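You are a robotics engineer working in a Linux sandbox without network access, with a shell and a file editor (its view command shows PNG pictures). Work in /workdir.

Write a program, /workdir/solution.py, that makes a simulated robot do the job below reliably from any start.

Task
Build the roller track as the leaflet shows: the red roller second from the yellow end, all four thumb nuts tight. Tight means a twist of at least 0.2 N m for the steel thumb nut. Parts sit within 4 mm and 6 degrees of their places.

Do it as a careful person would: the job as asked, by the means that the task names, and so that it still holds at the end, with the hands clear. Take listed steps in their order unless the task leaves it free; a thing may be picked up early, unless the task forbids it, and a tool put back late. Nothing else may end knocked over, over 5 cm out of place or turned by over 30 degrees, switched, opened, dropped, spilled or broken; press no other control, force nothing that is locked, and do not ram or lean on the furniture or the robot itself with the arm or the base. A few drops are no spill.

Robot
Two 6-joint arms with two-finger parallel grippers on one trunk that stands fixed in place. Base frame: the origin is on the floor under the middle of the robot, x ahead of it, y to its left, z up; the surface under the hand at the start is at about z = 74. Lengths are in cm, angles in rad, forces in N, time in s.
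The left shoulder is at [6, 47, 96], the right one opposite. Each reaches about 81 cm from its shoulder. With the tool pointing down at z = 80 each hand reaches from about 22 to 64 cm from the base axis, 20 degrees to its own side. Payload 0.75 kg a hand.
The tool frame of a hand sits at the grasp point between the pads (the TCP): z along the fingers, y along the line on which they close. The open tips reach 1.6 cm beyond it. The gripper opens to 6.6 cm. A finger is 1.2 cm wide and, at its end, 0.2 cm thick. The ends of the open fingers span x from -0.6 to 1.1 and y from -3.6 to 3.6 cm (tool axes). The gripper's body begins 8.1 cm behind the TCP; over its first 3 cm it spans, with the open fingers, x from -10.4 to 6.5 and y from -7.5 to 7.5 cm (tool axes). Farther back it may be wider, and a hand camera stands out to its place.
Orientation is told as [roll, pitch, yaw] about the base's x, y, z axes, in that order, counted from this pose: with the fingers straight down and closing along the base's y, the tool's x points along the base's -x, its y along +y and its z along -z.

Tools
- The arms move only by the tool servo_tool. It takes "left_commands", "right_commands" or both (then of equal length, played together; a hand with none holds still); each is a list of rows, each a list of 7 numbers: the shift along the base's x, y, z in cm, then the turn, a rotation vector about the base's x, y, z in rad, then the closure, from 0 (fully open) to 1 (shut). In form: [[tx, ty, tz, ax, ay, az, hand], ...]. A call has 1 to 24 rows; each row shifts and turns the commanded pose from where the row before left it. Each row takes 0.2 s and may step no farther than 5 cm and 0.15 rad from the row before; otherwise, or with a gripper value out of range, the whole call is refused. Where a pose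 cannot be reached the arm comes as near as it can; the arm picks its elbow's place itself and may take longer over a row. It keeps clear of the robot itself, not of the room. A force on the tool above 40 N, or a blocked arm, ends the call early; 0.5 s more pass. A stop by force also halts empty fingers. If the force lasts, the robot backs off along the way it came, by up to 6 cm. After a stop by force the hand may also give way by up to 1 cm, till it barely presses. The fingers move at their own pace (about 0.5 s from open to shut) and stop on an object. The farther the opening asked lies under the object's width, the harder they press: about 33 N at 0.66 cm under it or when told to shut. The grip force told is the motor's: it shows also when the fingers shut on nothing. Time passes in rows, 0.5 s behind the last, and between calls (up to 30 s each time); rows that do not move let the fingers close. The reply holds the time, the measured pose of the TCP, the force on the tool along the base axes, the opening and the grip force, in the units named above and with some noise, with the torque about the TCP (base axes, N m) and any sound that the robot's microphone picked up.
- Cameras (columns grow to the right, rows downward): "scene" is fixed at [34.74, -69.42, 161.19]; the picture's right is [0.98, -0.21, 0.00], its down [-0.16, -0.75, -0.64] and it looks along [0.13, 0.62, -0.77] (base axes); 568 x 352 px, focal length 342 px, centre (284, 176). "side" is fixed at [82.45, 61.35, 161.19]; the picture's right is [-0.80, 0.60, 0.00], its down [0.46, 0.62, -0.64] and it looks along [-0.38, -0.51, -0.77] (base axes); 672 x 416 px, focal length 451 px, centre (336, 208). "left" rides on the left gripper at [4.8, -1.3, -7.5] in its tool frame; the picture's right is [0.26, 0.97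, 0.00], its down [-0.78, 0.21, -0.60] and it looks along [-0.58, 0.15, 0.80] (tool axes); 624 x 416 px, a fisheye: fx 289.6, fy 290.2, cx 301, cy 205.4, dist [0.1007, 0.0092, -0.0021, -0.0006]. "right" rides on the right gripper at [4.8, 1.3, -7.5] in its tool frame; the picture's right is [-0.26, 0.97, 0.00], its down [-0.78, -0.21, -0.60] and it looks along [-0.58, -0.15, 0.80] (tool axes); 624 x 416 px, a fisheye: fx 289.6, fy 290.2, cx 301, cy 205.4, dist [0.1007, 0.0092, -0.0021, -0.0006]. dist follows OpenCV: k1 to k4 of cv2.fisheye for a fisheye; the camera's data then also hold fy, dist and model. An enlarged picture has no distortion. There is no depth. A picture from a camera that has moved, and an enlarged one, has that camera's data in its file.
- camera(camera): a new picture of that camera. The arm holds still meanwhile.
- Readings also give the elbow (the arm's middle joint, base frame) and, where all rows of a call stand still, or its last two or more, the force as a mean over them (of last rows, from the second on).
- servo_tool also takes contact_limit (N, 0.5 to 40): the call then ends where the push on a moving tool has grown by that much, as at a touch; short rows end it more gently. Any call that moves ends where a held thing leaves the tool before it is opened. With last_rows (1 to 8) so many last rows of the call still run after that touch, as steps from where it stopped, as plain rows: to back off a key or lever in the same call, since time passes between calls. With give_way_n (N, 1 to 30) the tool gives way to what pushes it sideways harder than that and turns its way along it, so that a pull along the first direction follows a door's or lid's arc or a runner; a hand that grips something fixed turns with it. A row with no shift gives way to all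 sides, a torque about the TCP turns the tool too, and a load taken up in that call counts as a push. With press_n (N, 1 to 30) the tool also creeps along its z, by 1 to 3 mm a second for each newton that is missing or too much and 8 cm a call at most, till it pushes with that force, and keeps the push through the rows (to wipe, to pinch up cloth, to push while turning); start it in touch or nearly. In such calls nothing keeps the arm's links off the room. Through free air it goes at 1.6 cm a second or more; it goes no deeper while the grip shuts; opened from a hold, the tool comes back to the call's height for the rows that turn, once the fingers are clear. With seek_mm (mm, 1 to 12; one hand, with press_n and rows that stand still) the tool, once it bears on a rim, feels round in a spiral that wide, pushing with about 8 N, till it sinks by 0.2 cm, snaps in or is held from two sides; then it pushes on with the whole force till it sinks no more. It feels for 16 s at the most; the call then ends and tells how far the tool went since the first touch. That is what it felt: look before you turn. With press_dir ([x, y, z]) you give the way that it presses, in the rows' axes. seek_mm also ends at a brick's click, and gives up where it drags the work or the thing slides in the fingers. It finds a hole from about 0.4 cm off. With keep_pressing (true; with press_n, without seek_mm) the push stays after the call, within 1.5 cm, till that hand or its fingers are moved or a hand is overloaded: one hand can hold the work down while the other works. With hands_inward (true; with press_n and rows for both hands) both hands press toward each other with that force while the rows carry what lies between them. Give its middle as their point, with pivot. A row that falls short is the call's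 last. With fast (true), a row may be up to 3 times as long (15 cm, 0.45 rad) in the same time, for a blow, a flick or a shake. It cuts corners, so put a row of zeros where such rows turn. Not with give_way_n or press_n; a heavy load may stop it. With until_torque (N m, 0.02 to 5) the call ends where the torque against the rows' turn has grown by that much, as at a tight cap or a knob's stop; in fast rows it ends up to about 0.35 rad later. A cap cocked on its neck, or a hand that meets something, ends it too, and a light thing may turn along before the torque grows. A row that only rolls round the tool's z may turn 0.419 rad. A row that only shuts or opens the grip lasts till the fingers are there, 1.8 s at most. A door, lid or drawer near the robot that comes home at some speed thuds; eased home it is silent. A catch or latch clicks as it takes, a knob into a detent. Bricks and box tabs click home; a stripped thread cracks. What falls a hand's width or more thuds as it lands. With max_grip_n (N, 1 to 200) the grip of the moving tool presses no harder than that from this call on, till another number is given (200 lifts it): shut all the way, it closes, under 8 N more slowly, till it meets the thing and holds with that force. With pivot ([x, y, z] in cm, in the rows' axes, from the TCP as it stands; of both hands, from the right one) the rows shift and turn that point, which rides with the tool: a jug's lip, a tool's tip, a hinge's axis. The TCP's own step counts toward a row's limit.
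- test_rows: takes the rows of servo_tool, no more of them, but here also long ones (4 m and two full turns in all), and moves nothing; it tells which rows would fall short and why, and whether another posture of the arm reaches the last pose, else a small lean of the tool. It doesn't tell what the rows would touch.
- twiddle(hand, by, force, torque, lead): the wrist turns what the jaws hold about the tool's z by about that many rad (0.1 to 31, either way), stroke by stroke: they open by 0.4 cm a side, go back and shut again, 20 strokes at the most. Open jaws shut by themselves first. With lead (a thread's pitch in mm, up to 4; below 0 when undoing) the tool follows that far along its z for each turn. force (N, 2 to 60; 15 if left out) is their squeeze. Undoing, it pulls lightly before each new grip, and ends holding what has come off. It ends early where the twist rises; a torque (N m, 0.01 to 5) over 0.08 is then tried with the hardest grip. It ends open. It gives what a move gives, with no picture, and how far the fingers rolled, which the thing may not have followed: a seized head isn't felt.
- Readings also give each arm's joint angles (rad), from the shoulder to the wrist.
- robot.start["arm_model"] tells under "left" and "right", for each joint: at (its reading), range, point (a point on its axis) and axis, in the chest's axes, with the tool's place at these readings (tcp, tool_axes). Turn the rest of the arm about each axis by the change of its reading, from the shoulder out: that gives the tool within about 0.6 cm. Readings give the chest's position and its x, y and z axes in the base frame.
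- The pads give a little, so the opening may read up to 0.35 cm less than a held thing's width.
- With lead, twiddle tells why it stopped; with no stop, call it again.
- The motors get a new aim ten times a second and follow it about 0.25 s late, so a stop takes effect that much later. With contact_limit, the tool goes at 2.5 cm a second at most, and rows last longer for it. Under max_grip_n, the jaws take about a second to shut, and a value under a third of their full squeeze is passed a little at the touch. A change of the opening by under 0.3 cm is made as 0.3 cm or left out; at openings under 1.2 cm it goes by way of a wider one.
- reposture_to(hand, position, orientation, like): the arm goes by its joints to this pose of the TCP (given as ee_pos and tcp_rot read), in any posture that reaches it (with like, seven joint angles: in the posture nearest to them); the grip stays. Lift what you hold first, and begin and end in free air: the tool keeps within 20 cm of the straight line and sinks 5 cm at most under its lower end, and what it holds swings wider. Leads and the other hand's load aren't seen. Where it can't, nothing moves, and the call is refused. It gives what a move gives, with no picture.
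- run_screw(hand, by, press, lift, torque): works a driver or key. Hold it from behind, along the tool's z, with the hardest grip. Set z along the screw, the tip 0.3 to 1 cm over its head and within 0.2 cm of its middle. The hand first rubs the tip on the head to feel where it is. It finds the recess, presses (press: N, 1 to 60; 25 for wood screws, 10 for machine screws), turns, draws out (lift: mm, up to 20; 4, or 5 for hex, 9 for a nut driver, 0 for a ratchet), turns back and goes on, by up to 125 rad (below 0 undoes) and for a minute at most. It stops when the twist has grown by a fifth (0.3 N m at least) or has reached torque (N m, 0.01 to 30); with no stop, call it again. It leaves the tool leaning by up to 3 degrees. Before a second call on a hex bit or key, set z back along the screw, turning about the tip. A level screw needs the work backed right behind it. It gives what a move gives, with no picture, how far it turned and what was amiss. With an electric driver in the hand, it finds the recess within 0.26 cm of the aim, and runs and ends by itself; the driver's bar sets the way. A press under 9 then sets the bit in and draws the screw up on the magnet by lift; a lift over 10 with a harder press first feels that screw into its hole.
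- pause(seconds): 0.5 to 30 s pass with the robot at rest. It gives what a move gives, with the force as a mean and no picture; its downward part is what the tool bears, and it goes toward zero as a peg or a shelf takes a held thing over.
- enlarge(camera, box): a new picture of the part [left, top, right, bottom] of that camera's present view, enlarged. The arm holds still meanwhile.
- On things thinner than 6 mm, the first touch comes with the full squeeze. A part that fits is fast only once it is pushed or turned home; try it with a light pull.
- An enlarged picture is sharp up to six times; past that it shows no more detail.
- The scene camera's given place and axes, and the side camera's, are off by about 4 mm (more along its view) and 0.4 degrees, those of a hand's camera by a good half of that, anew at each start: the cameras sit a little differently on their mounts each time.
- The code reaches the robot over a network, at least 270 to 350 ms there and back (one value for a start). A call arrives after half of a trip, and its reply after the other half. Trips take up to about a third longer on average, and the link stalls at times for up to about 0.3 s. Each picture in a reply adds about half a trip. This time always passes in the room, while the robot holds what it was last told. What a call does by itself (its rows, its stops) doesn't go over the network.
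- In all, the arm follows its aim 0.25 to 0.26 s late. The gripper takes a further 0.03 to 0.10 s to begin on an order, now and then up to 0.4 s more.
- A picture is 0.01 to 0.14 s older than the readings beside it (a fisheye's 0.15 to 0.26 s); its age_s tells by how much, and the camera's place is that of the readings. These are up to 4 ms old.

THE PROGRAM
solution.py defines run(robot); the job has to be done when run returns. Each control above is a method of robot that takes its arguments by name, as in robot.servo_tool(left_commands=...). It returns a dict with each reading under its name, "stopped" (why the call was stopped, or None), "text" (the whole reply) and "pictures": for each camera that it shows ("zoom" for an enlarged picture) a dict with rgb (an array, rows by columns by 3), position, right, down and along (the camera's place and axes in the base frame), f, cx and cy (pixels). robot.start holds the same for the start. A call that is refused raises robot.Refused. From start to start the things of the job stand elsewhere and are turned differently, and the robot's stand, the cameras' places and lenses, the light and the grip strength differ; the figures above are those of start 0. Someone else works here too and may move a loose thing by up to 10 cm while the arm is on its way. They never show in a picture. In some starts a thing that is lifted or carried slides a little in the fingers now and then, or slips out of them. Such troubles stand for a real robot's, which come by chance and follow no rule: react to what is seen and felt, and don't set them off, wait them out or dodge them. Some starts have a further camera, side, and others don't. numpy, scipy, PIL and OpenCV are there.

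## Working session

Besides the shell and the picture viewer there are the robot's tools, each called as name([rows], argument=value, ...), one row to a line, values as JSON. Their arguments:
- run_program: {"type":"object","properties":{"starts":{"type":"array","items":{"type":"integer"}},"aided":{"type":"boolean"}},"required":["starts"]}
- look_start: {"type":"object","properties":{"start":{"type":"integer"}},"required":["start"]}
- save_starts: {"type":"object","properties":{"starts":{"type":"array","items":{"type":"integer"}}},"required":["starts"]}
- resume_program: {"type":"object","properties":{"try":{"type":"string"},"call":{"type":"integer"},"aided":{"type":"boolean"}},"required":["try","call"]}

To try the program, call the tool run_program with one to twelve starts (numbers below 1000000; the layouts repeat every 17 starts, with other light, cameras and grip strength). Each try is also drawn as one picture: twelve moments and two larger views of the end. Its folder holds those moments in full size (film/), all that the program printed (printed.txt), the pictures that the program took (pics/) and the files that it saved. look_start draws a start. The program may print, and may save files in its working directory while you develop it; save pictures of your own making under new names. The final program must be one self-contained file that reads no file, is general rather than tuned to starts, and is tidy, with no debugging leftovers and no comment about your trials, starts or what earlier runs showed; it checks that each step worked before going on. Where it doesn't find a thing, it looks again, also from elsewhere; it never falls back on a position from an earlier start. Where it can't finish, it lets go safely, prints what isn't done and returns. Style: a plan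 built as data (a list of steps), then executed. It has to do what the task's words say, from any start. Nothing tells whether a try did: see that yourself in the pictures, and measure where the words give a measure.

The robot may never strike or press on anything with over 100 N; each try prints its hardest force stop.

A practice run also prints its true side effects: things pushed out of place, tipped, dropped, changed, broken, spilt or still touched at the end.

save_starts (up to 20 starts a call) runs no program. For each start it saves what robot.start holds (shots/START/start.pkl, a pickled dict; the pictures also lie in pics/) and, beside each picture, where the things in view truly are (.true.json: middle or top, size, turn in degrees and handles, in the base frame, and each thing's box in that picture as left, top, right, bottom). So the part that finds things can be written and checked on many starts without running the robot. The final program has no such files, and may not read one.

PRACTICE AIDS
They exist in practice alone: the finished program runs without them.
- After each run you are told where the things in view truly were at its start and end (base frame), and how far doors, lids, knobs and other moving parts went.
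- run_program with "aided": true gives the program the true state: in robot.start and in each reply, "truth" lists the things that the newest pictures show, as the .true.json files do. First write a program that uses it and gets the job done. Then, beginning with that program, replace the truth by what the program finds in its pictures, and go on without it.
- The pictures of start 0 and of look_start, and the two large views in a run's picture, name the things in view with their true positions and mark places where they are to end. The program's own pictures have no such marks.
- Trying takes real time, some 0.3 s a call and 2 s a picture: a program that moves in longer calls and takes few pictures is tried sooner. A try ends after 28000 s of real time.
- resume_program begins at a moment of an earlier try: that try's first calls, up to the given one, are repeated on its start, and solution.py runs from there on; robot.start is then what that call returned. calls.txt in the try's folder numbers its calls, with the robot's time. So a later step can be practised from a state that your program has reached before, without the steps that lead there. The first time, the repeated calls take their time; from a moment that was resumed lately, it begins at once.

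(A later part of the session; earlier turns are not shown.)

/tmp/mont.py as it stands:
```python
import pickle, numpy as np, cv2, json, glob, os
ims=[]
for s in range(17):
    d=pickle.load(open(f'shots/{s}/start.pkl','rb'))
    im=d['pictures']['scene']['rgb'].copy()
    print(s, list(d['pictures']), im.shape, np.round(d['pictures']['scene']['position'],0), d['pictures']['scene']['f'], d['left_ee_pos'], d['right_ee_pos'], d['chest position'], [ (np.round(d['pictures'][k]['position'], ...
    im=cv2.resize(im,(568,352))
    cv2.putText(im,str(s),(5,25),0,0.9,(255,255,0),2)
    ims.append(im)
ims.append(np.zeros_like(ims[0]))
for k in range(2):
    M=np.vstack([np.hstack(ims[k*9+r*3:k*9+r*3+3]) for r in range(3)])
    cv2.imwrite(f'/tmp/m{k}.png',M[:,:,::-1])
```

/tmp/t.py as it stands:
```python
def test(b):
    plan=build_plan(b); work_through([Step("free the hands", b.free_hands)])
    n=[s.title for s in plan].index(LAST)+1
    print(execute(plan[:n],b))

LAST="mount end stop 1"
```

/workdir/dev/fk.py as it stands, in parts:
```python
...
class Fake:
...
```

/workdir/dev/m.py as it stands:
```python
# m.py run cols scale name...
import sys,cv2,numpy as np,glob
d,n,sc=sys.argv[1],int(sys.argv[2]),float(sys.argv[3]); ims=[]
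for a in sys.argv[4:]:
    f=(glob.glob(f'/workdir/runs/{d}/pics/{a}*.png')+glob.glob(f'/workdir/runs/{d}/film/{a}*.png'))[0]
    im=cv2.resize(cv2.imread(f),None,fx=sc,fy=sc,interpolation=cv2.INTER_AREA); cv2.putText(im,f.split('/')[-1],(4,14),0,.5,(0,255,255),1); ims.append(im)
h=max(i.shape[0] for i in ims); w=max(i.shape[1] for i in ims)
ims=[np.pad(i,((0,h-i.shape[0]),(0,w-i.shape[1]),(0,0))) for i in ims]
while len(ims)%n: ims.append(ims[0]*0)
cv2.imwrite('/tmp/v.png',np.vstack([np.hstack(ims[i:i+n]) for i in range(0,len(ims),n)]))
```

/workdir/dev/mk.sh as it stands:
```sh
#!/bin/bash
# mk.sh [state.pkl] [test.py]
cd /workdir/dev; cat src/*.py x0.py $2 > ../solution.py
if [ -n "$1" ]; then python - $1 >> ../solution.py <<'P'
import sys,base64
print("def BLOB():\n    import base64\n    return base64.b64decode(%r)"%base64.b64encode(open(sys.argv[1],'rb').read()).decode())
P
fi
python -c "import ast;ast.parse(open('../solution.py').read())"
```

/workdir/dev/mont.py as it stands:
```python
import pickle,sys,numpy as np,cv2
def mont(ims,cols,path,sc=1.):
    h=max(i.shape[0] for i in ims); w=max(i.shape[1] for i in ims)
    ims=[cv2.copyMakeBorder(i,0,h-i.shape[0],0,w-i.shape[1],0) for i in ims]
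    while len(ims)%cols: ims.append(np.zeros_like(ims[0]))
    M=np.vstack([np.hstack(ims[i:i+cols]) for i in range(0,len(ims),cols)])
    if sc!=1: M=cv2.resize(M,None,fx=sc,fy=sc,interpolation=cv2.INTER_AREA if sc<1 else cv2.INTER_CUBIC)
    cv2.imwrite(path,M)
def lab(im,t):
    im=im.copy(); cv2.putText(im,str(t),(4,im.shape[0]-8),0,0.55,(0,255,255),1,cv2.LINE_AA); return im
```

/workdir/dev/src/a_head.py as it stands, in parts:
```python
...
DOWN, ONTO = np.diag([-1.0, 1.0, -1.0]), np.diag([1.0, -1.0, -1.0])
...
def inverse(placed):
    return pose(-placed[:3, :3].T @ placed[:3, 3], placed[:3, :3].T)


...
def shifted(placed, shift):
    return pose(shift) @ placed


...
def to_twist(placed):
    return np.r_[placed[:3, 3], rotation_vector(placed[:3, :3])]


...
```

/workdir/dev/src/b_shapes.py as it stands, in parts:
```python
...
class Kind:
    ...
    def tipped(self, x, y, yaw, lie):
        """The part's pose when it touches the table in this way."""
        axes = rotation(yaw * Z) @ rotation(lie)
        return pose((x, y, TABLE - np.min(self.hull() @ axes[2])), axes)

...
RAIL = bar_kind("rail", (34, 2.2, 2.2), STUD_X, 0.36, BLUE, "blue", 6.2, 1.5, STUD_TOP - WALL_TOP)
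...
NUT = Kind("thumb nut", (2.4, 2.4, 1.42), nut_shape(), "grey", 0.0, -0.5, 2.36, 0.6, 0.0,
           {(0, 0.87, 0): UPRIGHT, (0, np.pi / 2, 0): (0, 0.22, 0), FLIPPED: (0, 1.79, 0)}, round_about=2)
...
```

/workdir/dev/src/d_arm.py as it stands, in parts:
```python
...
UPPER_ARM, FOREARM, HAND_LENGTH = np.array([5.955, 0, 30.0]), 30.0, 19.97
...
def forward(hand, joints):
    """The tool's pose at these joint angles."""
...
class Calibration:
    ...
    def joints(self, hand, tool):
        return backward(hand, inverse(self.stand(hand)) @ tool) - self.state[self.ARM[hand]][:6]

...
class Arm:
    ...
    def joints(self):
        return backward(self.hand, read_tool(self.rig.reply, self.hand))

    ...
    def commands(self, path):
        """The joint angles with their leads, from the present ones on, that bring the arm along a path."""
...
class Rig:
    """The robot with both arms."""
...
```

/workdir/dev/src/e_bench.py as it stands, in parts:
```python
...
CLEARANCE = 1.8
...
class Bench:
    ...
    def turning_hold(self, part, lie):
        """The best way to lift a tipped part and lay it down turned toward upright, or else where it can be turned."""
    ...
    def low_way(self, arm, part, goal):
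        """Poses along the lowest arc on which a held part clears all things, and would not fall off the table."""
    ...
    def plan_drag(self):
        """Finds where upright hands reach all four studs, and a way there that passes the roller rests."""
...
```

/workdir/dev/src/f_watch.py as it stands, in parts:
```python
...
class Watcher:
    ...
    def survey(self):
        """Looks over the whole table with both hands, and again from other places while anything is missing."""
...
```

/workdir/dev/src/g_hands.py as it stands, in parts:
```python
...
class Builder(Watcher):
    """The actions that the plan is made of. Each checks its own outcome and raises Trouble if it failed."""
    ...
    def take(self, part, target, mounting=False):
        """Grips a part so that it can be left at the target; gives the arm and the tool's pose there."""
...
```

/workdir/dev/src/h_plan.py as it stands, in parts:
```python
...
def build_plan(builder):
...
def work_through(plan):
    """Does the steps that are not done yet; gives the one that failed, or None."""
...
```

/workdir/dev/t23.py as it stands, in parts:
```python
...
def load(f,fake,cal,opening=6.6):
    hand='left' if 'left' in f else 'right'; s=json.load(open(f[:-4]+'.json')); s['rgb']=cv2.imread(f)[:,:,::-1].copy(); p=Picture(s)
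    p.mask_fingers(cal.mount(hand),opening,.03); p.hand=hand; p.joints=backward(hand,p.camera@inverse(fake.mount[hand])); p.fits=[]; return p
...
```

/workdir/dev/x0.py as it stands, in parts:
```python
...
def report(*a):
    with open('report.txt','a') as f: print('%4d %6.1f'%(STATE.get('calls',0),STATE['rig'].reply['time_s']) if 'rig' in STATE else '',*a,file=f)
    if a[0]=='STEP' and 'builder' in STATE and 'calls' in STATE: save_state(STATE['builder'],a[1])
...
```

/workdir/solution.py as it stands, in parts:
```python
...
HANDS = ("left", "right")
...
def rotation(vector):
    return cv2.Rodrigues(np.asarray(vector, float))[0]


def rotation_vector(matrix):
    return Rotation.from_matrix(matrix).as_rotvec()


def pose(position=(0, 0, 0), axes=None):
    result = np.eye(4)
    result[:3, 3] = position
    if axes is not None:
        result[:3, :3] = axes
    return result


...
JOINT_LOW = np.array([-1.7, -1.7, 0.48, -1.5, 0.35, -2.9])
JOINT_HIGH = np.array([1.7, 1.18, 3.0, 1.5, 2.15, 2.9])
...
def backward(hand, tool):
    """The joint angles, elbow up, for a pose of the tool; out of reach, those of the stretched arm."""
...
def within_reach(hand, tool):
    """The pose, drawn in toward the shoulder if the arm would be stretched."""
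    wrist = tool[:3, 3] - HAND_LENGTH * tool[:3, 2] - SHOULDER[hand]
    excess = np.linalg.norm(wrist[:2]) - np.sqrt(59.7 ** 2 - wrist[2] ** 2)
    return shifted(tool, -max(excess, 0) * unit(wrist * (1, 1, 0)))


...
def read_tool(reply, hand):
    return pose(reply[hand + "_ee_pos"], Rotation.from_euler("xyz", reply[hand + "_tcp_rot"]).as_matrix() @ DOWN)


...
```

View /tmp/v.png

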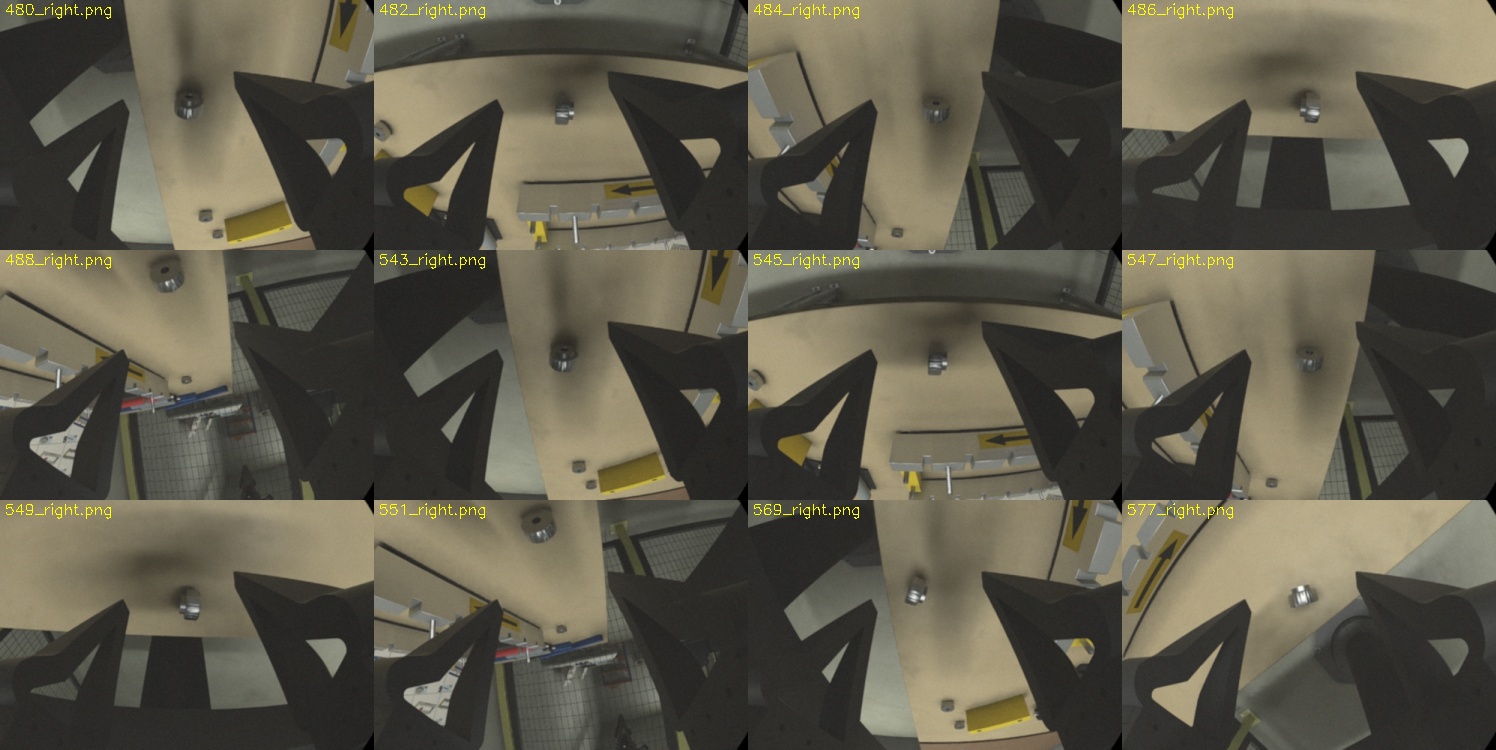

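```bash
cd /workdir/dev && cat > z1.py <<'P'
from fk import *
import ld
ld.report=lambda *a:None
ld.Rig.play=lambda *a,**k:None
b=Builder(Fake('032_start2010')); b.survey()
pickle.dump((b.calibration.__dict__,{k:v for k,v in b.bench.__dict__.items() if k not in('parts','calibration')},[p.placed for p in b.bench.parts]),open('/tmp/s2010.pkl','wb'))
print(b.calibration.state[:6],b.calibration.state[18:24])
P
time python z1.py
cat > z2.py <<'P'
from fk import *
import ld
ld.report=lambda *a:None
b=Builder(Fake('032_start2010'))
c,be,pl=pickle.load(open('/tmp/s2010.pkl','rb')); b.calibration.__dict__=c; b.bench.__dict__.update(be)
for p,q in zip(b.bench.parts,pl): p.placed=q if p.kind not in (RAIL,NUT) else None
nut=b.bench.parts[-1]; lie=(0,np.pi/2,0)
for yaw in np.radians([90,75,60,180]):
    nut.placed=NUT.tipped(31.2,0.1,yaw,lie)
    h=b.bench.turning_hold(nut,lie)
    print(np.degrees(yaw),h.hand,h.cost,h.take[:3,3],h.take[:3,2],h.leave[:3,3],h.leave[:3,2])
    arm=b.rig.arms[h.hand]
    j=b.calibration.joints(h.hand,h.take); T=forward(h.hand,j)
    b.rig.reply={**b.rig.reply,h.hand+'_ee_pos':T[:3,3],h.hand+'_tcp_rot':Rotation.from_matrix(T[:3,:3]@DOWN).as_euler('xyz')}
    nut.held=inverse(h.take)@nut.placed
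    tools=b.bench.low_way(arm,nut,shifted(h.leave,CLEARANCE*Z)); nut.held=None
    for t in tools[::2]+[h.leave]: print('   ',b.calibration.joints(h.hand,t),t[:3,3],t[:3,3]-HAND_LENGTH*t[:3,2])
P
python z2.py
```

```text
[-0.01  0.    0.    0.02  0.01 -0.01] [-0.    0.    0.    0.02 -0.02 -0.04]
90.0 left 0.2723182413888601 [31.2   0.95 76.66] [-0.   -0.61 -0.8 ] [31.2   1.32 76.01] [-0.   -0.64 -0.76]
    [ 0.95  0.63  1.79  1.12  0.4  -1.63] [31.2   0.95 78.54] [31.2  13.03 94.43]
    [ 1.01  0.66  1.68  0.66  0.33 -0.98] [32.3  -1.05 78.62] [30.39  9.62 95.39]
    [ 1.07  0.74  1.45  0.05  0.48 -0.13] [33.81 -3.77 78.68] [30.07  4.35 96.53]
    [ 1.11  0.88  1.15 -0.13  0.76  0.28] [35.16 -6.19 78.71] [30.76 -0.81 97.43]
    [ 1.12  1.08  0.71 -0.15  1.12  0.53] [36.25 -8.14 78.71] [32.32 -5.27 98.07]
    [ 1.11  1.17  0.53 -0.12  1.33  0.75] [35.79 -7.11 78.7 ] [33.25 -6.11 98.48]
    [ 1.09  1.17  0.53 -0.05  1.42  0.97] [34.92 -5.58 78.66] [34.37 -5.52 98.62]
    [1.06 1.17 0.53 0.05 1.47 1.18] [34.33 -4.85 78.58] [35.94 -4.63 98.49]
    [1.02 1.16 0.53 0.16 1.48 1.39] [34.24 -4.97 79.37] [37.74 -3.55 98.97]
    [0.99 1.15 0.52 0.27 1.46 1.59] [34.83 -5.88 80.7 ] [39.57 -2.37 99.78]
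    [0.95 1.01 0.78 0.39 1.26 1.74] [35.14 -5.91 82.06] [ 40.12   0.26 100.39]
    [0.93 0.79 1.25 0.55 0.92 1.76] [33.79 -3.43 82.06] [37.87  5.58 99.41]
    [0.92 0.66 1.62 0.86 0.59 1.63] [32.27 -0.64 80.15] [34.27 10.9  96.32]
    [0.93 0.64 1.83 1.36 0.4  1.26] [31.2   1.32 77.85] [31.2  14.2  93.11]
    [0.93 0.69 1.82 1.45 0.4  1.16] [31.2   1.32 76.01] [31.2  14.2  91.27]
75.0 left 0.2879704262054959 [31.42  0.92 76.66] [-0.16 -0.58 -0.8 ] [31.52  1.28 76.01] [-0.17 -0.62 -0.76]
    [ 0.89  0.68  1.68  0.98  0.62 -1.73] [31.42  0.92 78.54] [34.55 12.59 94.43]
    [ 0.95  0.7   1.6   0.76  0.52 -1.33] [32.54 -1.07 78.62] [33.45  9.73 95.39]
    [ 1.02  0.76  1.41  0.3   0.55 -0.63] [34.06 -3.79 78.68] [32.55  5.02 96.53]
    [ 1.07  0.88  1.14  0.02  0.76 -0.1 ] [35.42 -6.2  78.71] [32.57  0.13 97.43]
    [ 1.09  1.07  0.75 -0.08  1.08  0.22] [36.53 -8.15 78.71] [33.48 -4.36 98.07]
    [ 1.1   1.17  0.53 -0.09  1.31  0.47] [36.17 -7.36 78.7 ] [33.98 -5.73 98.48]
    [ 1.08  1.17  0.53 -0.04  1.42  0.7 ] [35.18 -5.56 78.66] [34.67 -5.35 98.62]
    [1.06 1.17 0.53 0.04 1.49 0.92] [34.38 -4.4  78.58] [35.99 -4.61 98.49]
    [1.02 1.16 0.53 0.15 1.53 1.13] [33.97 -4.03 79.37] [37.72 -3.57 98.97]
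    [0.99 1.15 0.52 0.27 1.53 1.34] [34.18 -4.47 80.7 ] [39.66 -2.3  99.78]
    [0.94 1.15 0.51 0.38 1.49 1.54] [35.21 -5.58 82.06] [ 41.62  -0.91 100.39]
    [0.91 0.87 1.06 0.53 1.15 1.58] [34.11 -3.46 82.76] [ 40.38   4.19 100.11]
    [0.88 0.69 1.47 0.76 0.85 1.52] [32.59 -0.68 82.31] [37.51  9.96 98.49]
    [0.87 0.6  1.71 1.01 0.66 1.39] [31.52  1.28 81.79] [34.85 13.72 97.05]
    [0.87 0.74 1.7  1.16 0.61 1.2 ] [31.52  1.28 76.01] [34.85 13.72 91.27]
59.99999999999999 left 0.2867249312019471 [31.62  0.83 76.66] [-0.3  -0.52 -0.8 ] [32.39  4.94 76.01] [ 0.32  0.56 -0.76]
    [ 0.86  0.75  1.52  0.84  0.84 -1.83] [31.62  0.83 78.6 ] [37.67 11.3  94.5 ]
    [ 0.91  0.78  1.32  0.55  0.93 -1.5 ] [33.17 -1.22 80.42] [37.86  6.9  98.04]
    [ 0.98  0.93  0.99  0.23  1.11 -1.21] [35.03 -3.44 79.41] [37.59  0.99 98.71]
    [ 1.04  1.11  0.65 -0.    1.37 -1.05] [36.04 -4.11 78.69] [36.33 -3.61 98.65]
    [ 1.1   1.17  0.53 -0.2   1.54 -0.98] [35.7  -2.43 78.53] [33.71 -5.87 98.1 ]
    [ 1.16  1.17  0.59 -0.37  1.63 -0.91] [34.72  0.12 78.36] [30.55 -7.1  96.51]
    [ 1.22  1.09  0.85 -0.53  1.64 -0.8 ] [32.77  4.19 78.08] [26.64 -6.42 93.84]
    [ 1.23  1.12  0.88 -0.55  1.62 -0.76] [32.39  4.94 76.01] [25.95 -6.21 91.27]
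180.0 right 0.4007344196734567 [30.18  0.1  76.51] [ 0.48 -0.   -0.88] [31.72 -0.8  76.15] [-0.38  0.65 -0.66]
    [ 1.27  0.76  1.43 -0.64  0.9  -1.44] [30.18  0.1  78.38] [20.6  0.1 95.9]
    [ 1.22  0.87  1.16 -0.41  1.07 -1.58] [31.59  2.41 78.55] [24.76  3.2  97.3 ]
    [ 1.14  1.07  0.73 -0.16  1.34 -1.65] [33.35  5.13 78.61] [30.68  5.9  98.38]
    [ 1.06  1.17  0.52  0.06  1.47 -1.6 ] [33.95  5.65 78.61] [35.25  5.03 98.52]
    [ 0.99  1.18  0.52  0.27  1.45 -1.54] [34.43  5.93 78.55] [39.02  2.73 97.72]
    [ 0.91  0.98  0.88  0.51  1.28 -1.57] [34.13  4.6  81.45] [40.94 -2.02 99.01]
    [ 0.84  0.81  1.3   0.82  1.06 -1.77] [32.82  1.59 81.54] [40.51 -8.87 96.71]
    [ 0.79  0.75  1.56  1.1   0.96 -2.01] [31.72 -0.8  80.52] [ 39.23 -13.8   93.69]
    [ 0.79  0.85  1.53  1.16  0.93 -2.11] [31.72 -0.8  76.15] [ 39.23 -13.8   89.32]
real	0m19.421s
user	0m18.789s
sys	0m0.546s
```

```bash
cd /workdir/runs/032_start2002 && awk '{printf "%s:%s:%s ", $1,$2,substr($4,1,3)}' calls.txt | cut -d' ' -f600-800 | fold -w 200; echo; ls pics | grep png | sort -n | awk -F_ '$1>1150 && $1<1750' | sed 's/.png//' | tr '\n' ' ' | fold -w 200; ls film
```

```text
600:1041.3:ser 601:1042.9:ser 602:1044.0:rep 603:1045.8:ser 604:1047.5:ser 605:1048.5:ser 606:1049.6:ser 607:1050.6:ser 608:1051.6:ser 609:1053.7:ser 610:1055.5:ser 611:1057.3:ser 612:1059.1:ser 613:1
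061.0:ser 614:1062.8:ser 615:1064.6:ser 616:1066.5:ser 617:1068.3:ser 618:1070.1:ser 619:1072.0:ser 620:1073.8:ser 621:1075.0:ser 622:1076.6:ser 623:1077.9:ser 624:1078.2:cam 625:1081.7:ser 626:1082.0
:cam 627:1083.6:ser 628:1084.7:ser 629:1085.9:ser 630:1087.0:ser 631:1088.0:ser 632:1089.2:ser 633:1089.5:cam 634:1093.1:ser 635:1094.3:ser 636:1096.0:ser 637:1098.6:ser 638:1099.7:rep 639:1100.7:rep 
640:1102.5:ser 641:1102.8:cam 642:1104.6:ser 643:1104.9:cam 644:1106.8:ser 645:1107.1:cam 646:1109.9:ser 647:1110.2:cam 648:1112.0:ser 649:1112.3:cam 650:1114.1:ser 651:1114.5:cam 652:1117.5:ser 653:1
120.3:ser 654:1120.6:cam 655:1122.5:ser 656:1122.9:cam 657:1124.7:ser 658:1125.0:cam 659:1127.8:ser 660:1128.1:cam 661:1129.9:ser 662:1130.2:cam 663:1132.0:ser 664:1132.3:cam 665:1144.0:ser 666:1145.4
:ser 667:1145.7:cam 668:1151.1:ser 669:1151.5:cam 670:1156.9:ser 671:1157.2:cam 672:1162.6:ser 673:1162.9:cam 674:1176.8:ser 675:1181.2:ser 676:1181.5:cam 677:1186.9:ser 678:1187.2:cam 679:1192.8:ser 
680:1193.1:cam 681:1198.5:ser 682:1198.8:cam 683:1212.5:ser 684:1218.1:ser 685:1218.4:cam 686:1224.0:ser 687:1224.4:cam 688:1230.0:ser 689:1230.3:cam 690:1235.9:ser 691:1236.2:cam 692:1250.2:ser 693:1
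251.6:ser 694:1257.2:ser 695:1257.6:cam 696:1263.0:ser 697:1263.3:cam 698:1268.7:ser 699:1269.0:cam 700:1274.8:ser 701:1275.2:cam 702:1288.3:ser 703:1294.0:ser 704:1294.3:cam 705:1299.9:ser 706:1300.2
:cam 707:1305.7:ser 708:1306.0:cam 709:1311.6:ser 710:1311.9:cam 711:1325.5:ser 712:1325.8:cam 713:1327.6:ser 714:1327.9:cam 715:1329.8:ser 716:1330.1:cam 717:1332.9:ser 718:1333.2:cam 719:1335.0:ser 
720:1335.3:cam 721:1337.1:ser 722:1337.4:cam 723:1340.2:ser 724:1342.9:ser 725:1343.2:cam 726:1345.0:ser 727:1345.3:cam 728:1347.2:ser 729:1347.5:cam 730:1350.3:ser 731:1350.7:cam 732:1352.5:ser 733:1
352.8:cam 734:1354.7:ser 735:1355.0:cam 736:1365.9:ser 737:1367.3:ser 738:1367.6:cam 739:1373.0:ser 740:1373.4:cam 741:1378.8:ser 742:1379.1:cam 743:1384.5:ser 744:1384.8:cam 745:1398.5:ser 746:1403.2
:ser 747:1403.5:cam 748:1408.9:ser 749:1409.3:cam 750:1414.7:ser 751:1415.0:cam 752:1420.4:ser 753:1420.7:cam 754:1434.6:ser 755:1439.6:ser 756:1439.9:cam 757:1445.5:ser 758:1445.8:cam 759:1451.3:ser 
760:1451.6:cam 761:1457.2:ser 762:1457.5:cam 763:1471.1:ser 764:1475.5:ser 765:1475.8:cam 766:1481.4:ser 767:1481.8:cam 768:1487.4:ser 769:1487.7:cam 770:1493.3:ser 771:1493.6:cam 772:1507.5:ser 773:1
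512.1:ser 774:1512.5:cam 775:1516.7:ser 776:1517.0:cam 777:1521.8:ser 778:1522.1:cam 779:1527.7:ser 780:1528.0:cam 781:1537.2:ser 782:1538.8:ser 783:1544.4:ser 784:1545.9:ser 785:1546.9:rep 786:1547.9
:rep 787:1549.8:ser 788:1550.1:cam 789:1551.9:ser 790:1552.2:cam 791:1554.0:ser 792:1554.3:cam 793:1557.1:ser 794:1557.5:cam 795:1559.2:ser 796:1559.6:cam 797:1561.4:ser 798:1561.7:cam 799:1564.7:ser 
800:1567.5:ser

1153_left 1155_left 1157_left 1159_left 1161_left 1163_left 1166_right 1168_right 1170_right 1172_right 1174_right 1176_right 1179_left 1181_left 1183_left 1185_left 1189_left 1191_left 1193_left 1195
_left 1198_left 1200_left 1202_left 1204_left 1207_left 1209_left 1211_left 1213_left 1216_right 1218_right 1220_right 1223_right 1227_left 1229_left 1231_left 1233_left 1235_left 1237_left 1240_right
 1242_right 1244_right 1246_right 1248_right 1250_right 1253_left 1255_left 1257_left 1259_left 1262_left 1264_left 1266_left 1268_left 1271_left 1273_left 1275_left 1278_left 1281_right 1283_right 12
85_right 1287_right 1290_right 1292_right 1294_right 1296_right 1304_left 1306_left 1308_left 1310_left 1312_left 1314_left 1317_right 1319_right 1321_right 1323_right 1325_right 1327_right 1330_left 
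1332_left 1334_left 1336_left 1340_left 1342_left 1344_left 1346_left 1349_left 1351_left 1353_left 1355_left 1358_right 1360_right 1362_right 1364_right 1369_left 1371_left 1373_left 1375_left 1377_l
eft 1379_left 1381_left 1383_left 1386_left 1388_left 1391_right 1393_right 1395_right 1397_right 1399_right 1401_right 1404_left 1406_left 1408_left 1410_left 1413_left 1415_left 1417_left 1419_left 
1422_left 1424_left 1426_left 1428_left 1431_right 1433_right 1435_right 1437_right 1441_right 1443_right 1445_right 1447_right 1455_left 1457_left 1459_left 1461_left 1463_left 1465_left 1468_right 1
470_right 1472_right 1474_right 1476_right 1478_right 1481_left 1483_left 1485_left 1487_left 1490_left 1492_left 1494_left 1496_left 1499_left 1501_left 1503_left 1506_left 1509_right 1511_right 1513
_right 1515_right 1518_right 1520_right 1522_right 1524_right 1528_left 1530_left 1532_left 1534_left 1536_left 1538_left 1541_right 1543_right 1545_right 1547_right 1549_right 1551_right 1554_left 15
56_left 1558_left 1560_left 1563_left 1565_left 1568_left 1570_left 1573_left 1575_left 1577_left 1579_left 1582_right 1584_right 1586_right 1588_right 1591_right 1593_right 1595_right 1597_right 1605
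_left 1607_left 1609_left 1611_left 1613_left 1615_left 1618_right 1620_right 1622_right 1624_right 1626_right 1628_right 1631_left 1633_left 1635_left 1638_left 1641_left 1643_left 1645_left 1647_lef
t 1650_left 1652_left 1654_left 1656_left 1660_left 1662_left 1664_left 1666_left 1669_right 1671_right 1673_right 1675_right 1679_left 1681_left 1683_left 1685_left 1687_left 1689_left 1692_right 169
4_right 1696_right 1698_right 1700_right 1702_right 1706_left 1708_left 1710_left 1712_left 1715_left 1717_left 1719_left 1721_left 1724_left 1726_left 1728_left 1730_left 1733_right 1735_right 1737_r
ight 1739_right 1742_right 1744_right 1746_right 1748_right 00_0s.png
01_103s.png
02_210s.png
03_342s.png
04_663s.png
05_1014s.png
06_1399s.png
07_1929s.png
08_2638s.png
09_3094s.png
10_3627s.png
11_4209s.png
```

View /workdir/runs/032_start2002/film.png

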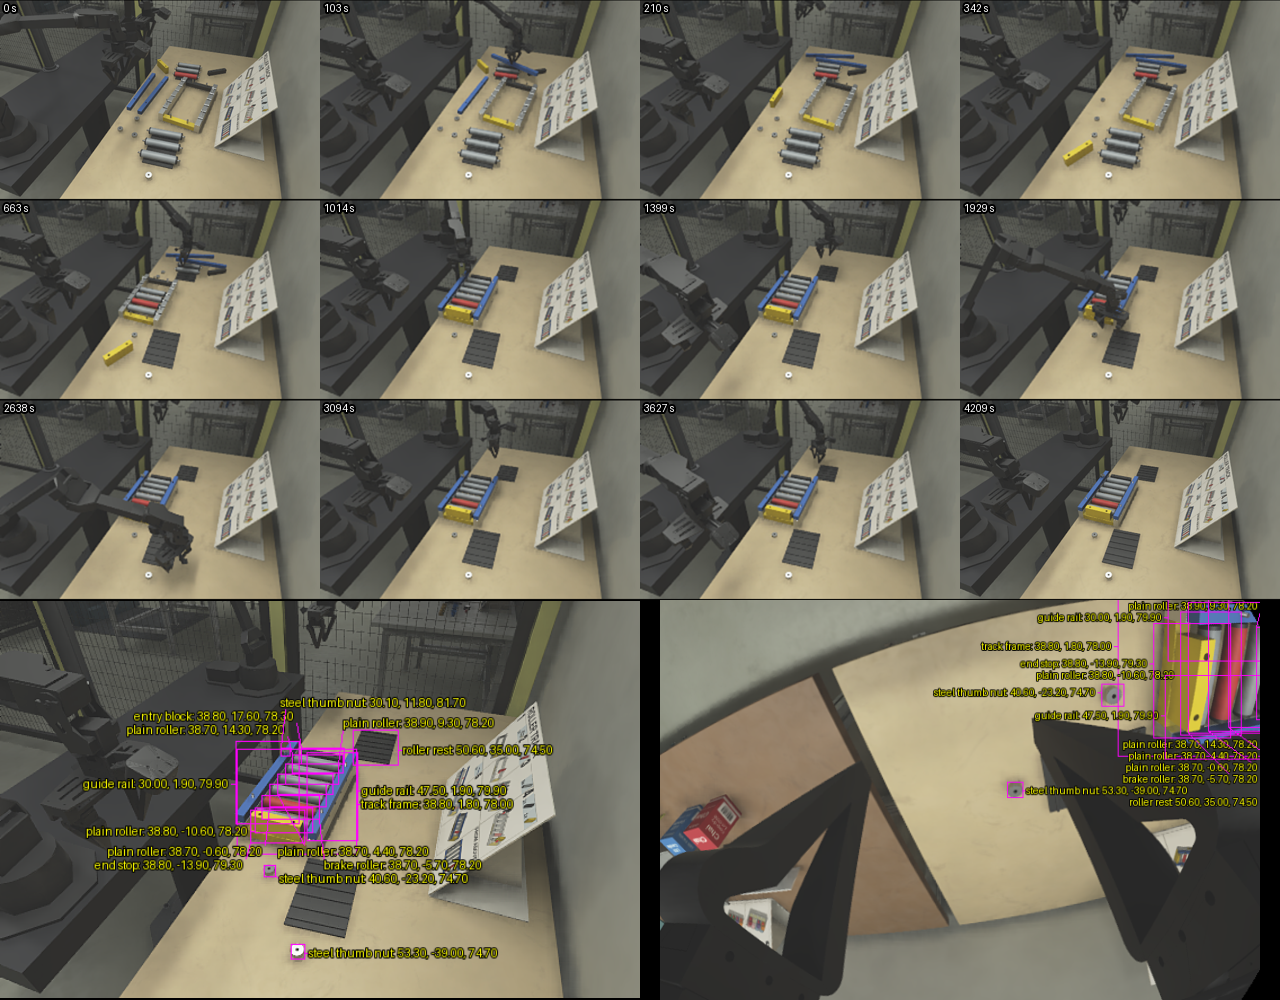

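```bash
cd /workdir/dev; ls ../runs/032_start2002/pics | grep png | sort -n | awk -F_ '$1>1050 && $1<1155' | sed 's/.png//' | tr '\n' ' '; python m.py 032_start2002 4 0.62 1153_ 1155_ 1157_ 1159_ 1161_ 1163_ 1179_ 1181_ 1183_ 1185_ 1189_ 1198_
```

```text
1052_left 1056_right 1058_right 1060_right 1062_right 1067_left 1069_left 1071_left 1073_left 1075_left 1077_left 1079_left 1081_left 1083_left 1085_left 1088_right 1090_right 1092_right 1094_right 1096_right 1098_right 1102_left 1104_left 1106_left 1108_left 1111_left 1113_left 1115_left 1117_left 1120_left 1122_left 1124_left 1126_left 1129_right 1131_right 1134_right 1136_right 1139_right 1141_right 1143_right 1145_right 1153_left 
```

View /tmp/v.png

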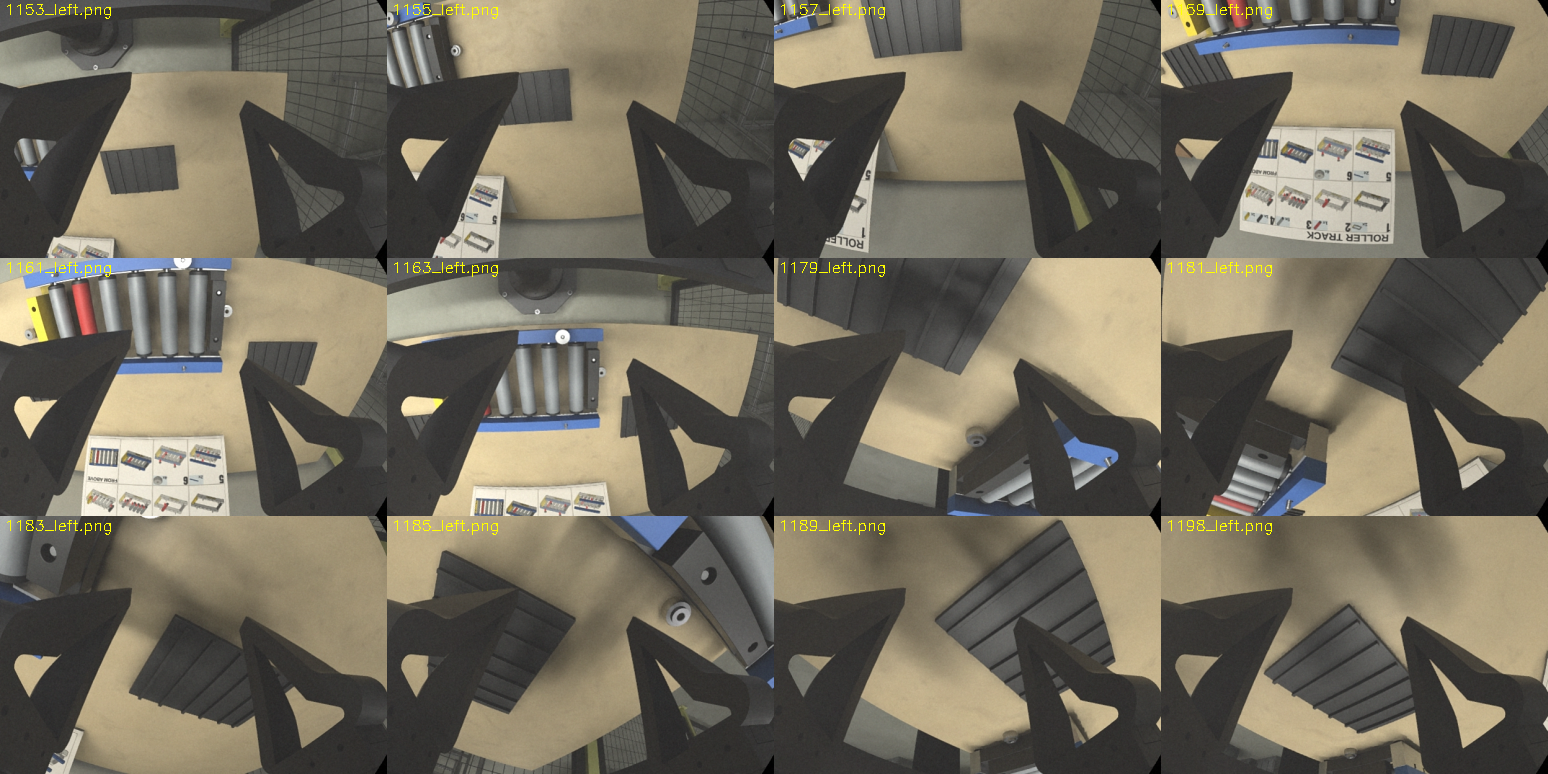

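```bash
cd /workdir/dev && cat > mkstate.py <<'P'
# mkstate.py run out : replays the first survey of an unaided run and saves a harness state
from fk import *
import ld,zlib
ld.report=lambda *a:None
ld.Rig.play=lambda *a,**k:None
b=Builder(Fake(sys.argv[1])); b.survey(); b.bench.plan_drag()
S=dict(cal=b.calibration.__dict__,calibrated=True,arms={h:(a.lead,0.0,a.command) for h,a in b.rig.arms.items()},bench={k:v for k,v in b.bench.__dict__.items() if k not in('parts','calibration')},parts=[{**p.__dict__,'kind':p.kind.name,'holder':None} for p in b.bench.parts],unsure=None,doubts=[],calls=0,reply={k:v for k,v in b.rig.reply.items() if k in('left_ee_pos','right_ee_pos','left_tcp_rot','right_tcp_rot','time_s')},tag='x')
open(sys.argv[2],'wb').write(zlib.compress(pickle.dumps(S)))
P
python mkstate.py 032_start2010 old/s2010.pkl & python mkstate.py 032_start2002 old/s2002.pkl; wait
cat > t10.py <<'P'
def resync(b):
    b.rig.reply=b.rig.robot.start
    for a in b.rig.arms.values(): a.command,a.lead=a.joints,np.zeros(6)
_play=Rig.play
def play2(self,commands,touching=False):
    want={a:a.command+j[-1]-j[0] for a,j in commands.items()}
    try: _play(self,commands,touching)
    finally:
        for a,w in want.items():
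            if np.abs(w-a.joints).max()>0.06: report('   LAG',a.hand,np.round(w*100).astype(int),np.round((w-a.joints)*100).astype(int),self.reply[a.hand+'_joint angles'],10*to_twist(inverse(forward(a.hand,w))@forward(a.hand,a.joints)))
Rig.play=play2
P
cat t10.py > /tmp/t.py; cat >> /tmp/t.py <<'P'
def test(b):
    resync(b); b.doubts.append(np.array([31.5,0.]))
    plan=build_plan(b); work_through(plan[:2])
P
./mk.sh old/s2010.pkl /tmp/t.py
```

```text
(no output)
```

resume_program(try="032_start2010", call=250, aided=true)

```text
start 2010: the program ran to its end; ended at 477 s after 0 calls; force stops 0; side effects: none; picture: runs/034_start2010/film.png
truly, at the start (base frame, cm): track frame middle [53.7, 11.3, 78.0], turned -88.0 degrees; plain roller middle [54.4, 46.3, 76.1], turned -87.0 degrees; plain roller middle [54.7, 40.4, 76.1], turned -87.0 degrees; plain roller middle [63.9, -17.0, 76.1], turned -95.0 degrees; plain roller middle [63.4, -22.9, 76.1], turned -95.0 degrees; brake roller middle [55.0, 34.4, 76.1], turned -87.0 degrees; plain roller middle [62.9, -28.9, 76.1], turned -95.0 degrees; guide rail middle [33.4, 20.4, 75.1], turned -97.0 degrees; guide rail middle [40.4, 3.0, 75.1], turned -90.0 degrees; end stop middle [40.2, 38.5, 76.3], turned 180.0 degrees; entry block middle [59.3, 60.4, 75.3], turned 135.0 degrees; steel thumb nut middle [33.1, -0.2, 74.7], turned -22.0 degrees; steel thumb nut middle [40.1, -18.4, 74.7], turned -18.0 degrees; steel thumb nut middle [34.9, -18.4, 74.7], turned -112.0 degrees; steel thumb nut middle [35.3, -23.8, 74.7], turned 136.0 degrees; roller rest middle [54.7, 40.4, 74.5], turned -87.0 degrees
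truly, at the end (base frame, cm): track frame middle [53.7, 11.3, 78.0], turned -88.0 degrees; plain roller middle [54.4, 46.3, 76.1], turned -87.0 degrees; plain roller middle [54.7, 40.4, 76.1], turned -87.0 degrees; plain roller middle [63.9, -17.0, 76.1], turned -95.0 degrees; plain roller middle [63.4, -22.9, 76.1], turned -95.0 degrees; brake roller middle [55.0, 34.4, 76.1], turned -87.0 degrees; plain roller middle [62.9, -28.9, 76.1], turned -95.0 degrees; guide rail middle [45.3, 59.9, 75.1], turned 29.0 degrees; guide rail middle [58.7, 52.4, 75.1], turned 0.0 degrees; end stop middle [45.1, -25.8, 76.3], turned 120.0 degrees; entry block middle [59.3, 60.4, 75.3], turned 135.0 degrees; steel thumb nut middle [39.2, 29.8, 74.7], turned 9.0 degrees; steel thumb nut middle [32.2, -0.8, 74.7], turned 111.0 degrees; steel thumb nut middle [38.9, -34.7, 74.7], turned -140.0 degrees; steel thumb nut middle [35.3, -23.8, 74.7], turned 136.0 degrees; roller rest middle [54.7, 40.4, 74.5], turned -87.0 degrees
Traceback (most recent call last):
  File "solution.py", line 2263, in run
    b=load_state(robot,BLOB()); plan=build_plan(b); i=[s.title for s in plan].index(STATE['tag']) if STATE['tag']!='free the hands' else None
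                                                      ~~~~~~~~~~~~~~~~~~~~~~~~~~~~~^^^^^^^^^^^^^^
ValueError: 'x' is not in list

end real 0 cpu 1 calls 0
```

```bash
cd /workdir/dev && sed -i "s/if STATE\['tag'\]!='free the hands' else None/if STATE['tag'] not in('free the hands','x') else None/" x0.py && ./mk.sh old/s2010.pkl /tmp/t.py
```

```text
(no output)
```

resume_program(try="032_start2010", call=250, aided=true)

```text
start 2010: the program ran to its end; ended at 649 s after 76 calls; force stops 0; side effects: rt nut1 is still touched; picture: runs/035_start2010/film.png
truly, at the start (base frame, cm): track frame middle [53.7, 11.3, 78.0], turned -88.0 degrees; plain roller middle [54.4, 46.3, 76.1], turned -87.0 degrees; plain roller middle [54.7, 40.4, 76.1], turned -87.0 degrees; plain roller middle [63.9, -17.0, 76.1], turned -95.0 degrees; plain roller middle [63.4, -22.9, 76.1], turned -95.0 degrees; brake roller middle [55.0, 34.4, 76.1], turned -87.0 degrees; plain roller middle [62.9, -28.9, 76.1], turned -95.0 degrees; guide rail middle [33.4, 20.4, 75.1], turned -97.0 degrees; guide rail middle [40.4, 3.0, 75.1], turned -90.0 degrees; end stop middle [40.2, 38.5, 76.3], turned 180.0 degrees; entry block middle [59.3, 60.4, 75.3], turned 135.0 degrees; steel thumb nut middle [33.1, -0.2, 74.7], turned -22.0 degrees; steel thumb nut middle [40.1, -18.4, 74.7], turned -18.0 degrees; steel thumb nut middle [34.9, -18.4, 74.7], turned -112.0 degrees; steel thumb nut middle [35.3, -23.8, 74.7], turned 136.0 degrees; roller rest middle [54.7, 40.4, 74.5], turned -87.0 degrees
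truly, at the end (base frame, cm): track frame middle [53.7, 11.3, 78.0], turned -88.0 degrees; plain roller middle [54.4, 46.3, 76.1], turned -87.0 degrees; plain roller middle [54.7, 40.4, 76.1], turned -87.0 degrees; plain roller middle [63.9, -17.0, 76.1], turned -95.0 degrees; plain roller middle [63.4, -22.9, 76.1], turned -95.0 degrees; brake roller middle [55.0, 34.4, 76.1], turned -87.0 degrees; plain roller middle [62.9, -28.9, 76.1], turned -95.0 degrees; guide rail middle [45.3, 59.9, 75.1], turned 29.0 degrees; guide rail middle [58.7, 52.4, 75.1], turned 0.0 degrees; end stop middle [45.1, -25.8, 76.3], turned 120.0 degrees; entry block middle [59.3, 60.4, 75.3], turned 135.0 degrees; steel thumb nut middle [39.2, 29.8, 74.7], turned 9.0 degrees; steel thumb nut middle [33.3, -0.3, 76.6], turned 107.0 degrees; steel thumb nut middle [38.9, -34.7, 74.7], turned -140.0 degrees; steel thumb nut middle [35.3, -23.8, 74.7], turned 136.0 degrees; roller rest middle [54.7, 40.4, 74.5], turned -87.0 degrees
set upright what has tipped over: something is in the way of the thumb nut
end real 247 cpu 28 calls 76
```

```bash
cd /workdir/runs/035_start2010 && grep -v "  frame\|  part\|candidate" report.txt | cut -c1-260
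```

```text
   0  477.3 STEP find the frame and the parts
  27  511.4 STEP set upright what has tipped over
  35  543.8   examine thumb nut ['0.42', '0.31', '0.29', '0.60'] [32.3 -0.6 74.8] [  -0.3    0.1 -100. ]
  35  543.8 TURN thumb nut left 0.28 [32.3  0.  76.2] [-0.  -0.6 -0.8] [32.3  0.8 76.2] [-0.  -0.6 -0.8]
  45  573.2    opening 2.34 32.9 [-1.7  0.5 -0.4]
  45  573.2    carry 27 [78.  78.1 78.2 78.3 78.3 78.4 78.5 78.5 78.6 78.6 78.6 78.6 78.7 78.7 78.7 78.7 79.4 80.  80.7 81.4 82.1 82.1 82.1 81.7 80.9 80.9 78.9]
  49  583.0    lay [ 1.  -1.4  0.2] [ -1.2  13.2   1.2  14.7  -7.9 -15. ]
  50  584.1    lay [ 1.9 -1.6 -0.4] [  1.8  17.   11.3  10.7  -1.2 -21.3]
  64  618.4   examine thumb nut ['0.16', '0.35', '0.57', '0.00'] [32.9 -0.5 75.2] [-100.     0.     0.1]
  64  618.4 TURN thumb nut right 0.25 [32.8 -1.3 76.7] [ 0.   0.6 -0.8] [31.9  0.2 76. ] [ 0.5 -0.3 -0.8]
  72  640.6    opening 2.34 32.7 [-0.5  1.   1.6]
  72  640.6    carry 15 [78.7 78.8 78.8 78.8 78.8 78.8 78.8 78.8 78.7 78.5 78.5 78.3 78.2 78.  77.8]
  73  644.8 NOTE right hand out of reach, approached as far as the arm can: row 16 (row 16: the arm would meet the robot's body; short by 0.5 cm and 0.035 rad)
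  74  645.9 NOTE right hand out of reach, approached as far as the arm can: row 1 (row 1: the arm would meet the robot's body; short by 0.8 cm and 0.035 rad)
  74  645.9    LAG right [132 102 100 -72 140 -99] [ 3 -5  9 -8 -5  6] [1.293, 1.068, 0.0, 0.908, -0.646, 1.447, -1.049] [-5.6  0.6 11.3 -0.7 -0.5  0. ]
  75  646.9 NOTE right hand out of reach, approached as far as the arm can: row 1 (row 1: the arm would meet the robot's body; short by 1.4 cm and 0.017 rad)
  75  646.9    LAG right [133 106 103 -77 137 -95] [  4  -1  12 -12  -8  10] [1.293, 1.068, 0.0, 0.908, -0.646, 1.445, -1.047] [11.5 -8.2 -8.8 -0.8 -0.9  0.3]
  75  646.9    lay [ 1.1  3.5 14.1] [ 14.2  33.7  38.8 -46.7 -34.1  42.3]
  76  648.6    LAG right [133 106 103 -77 136 -95] [  4   0  13 -12  -8   9] [1.292, 1.068, 0.0, 0.901, -0.648, 1.445, -1.042] [ 14.3 -10.4 -11.9  -0.7  -0.9   0.4]
  76  648.6    lay [ 2.1  5.3 16.3] [ 14.6  39.6  42.5 -45.7 -35.2  38.9]
  76  648.6 TROUBLE set upright what has tipped over something is in the way of the thumb nut
```

```bash
cd /workdir/dev && cat src/*.py > ../solution.py && cat >> ../solution.py <<'P'
def run(robot):
    import pickle,re
    rng=np.random.default_rng(int(robot.start['right_ee_pos'][0]*1000)); out=[]
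    while len(out)<450:
        hand=HANDS[len(out)%2]; T0=read_tool(robot.start,hand)
        p=np.array([rng.uniform(23,38),rng.uniform(-45,45),rng.uniform(75,84)])
        a=rng.uniform(0,6.28); t=rng.uniform(0,0.9)
        T=pose(p,rotation(t*np.array([np.cos(a),np.sin(a),0]))@rotation(rng.uniform(-3.14,3.14)*Z)@DOWN)
        j=backward(hand,T); w=p-HAND_LENGTH*T[:3,2]
        if np.any(j<JOINT_LOW) or np.any(j>JOINT_HIGH) or w[0]>29 or w[0]<13: continue
        j0=backward(hand,T0); U=shifted(T,12*X+6*Z); U=within_reach(hand,U); j1=backward(hand,U)
        Ts=[forward(hand,q) for q in np.linspace(j0,j1,8)]+[forward(hand,q) for q in np.linspace(j1,j,4)[1:]]
        rows=[[*(b[:3,3]-a[:3,3]).tolist(),*rotation_vector(b[:3,:3]@a[:3,:3].T).tolist(),0.0] for a,b in zip(Ts,Ts[1:])]
        try: txt=robot.test_rows(**{hand+'_commands':rows})['text']
        except robot.Refused as e: txt='REFUSED '+str(e)
        out.append((hand,T,txt))
    pickle.dump(out,open('probe.pkl','wb')); print(out[0][2][:300])
P
```

```text
(no output)
```

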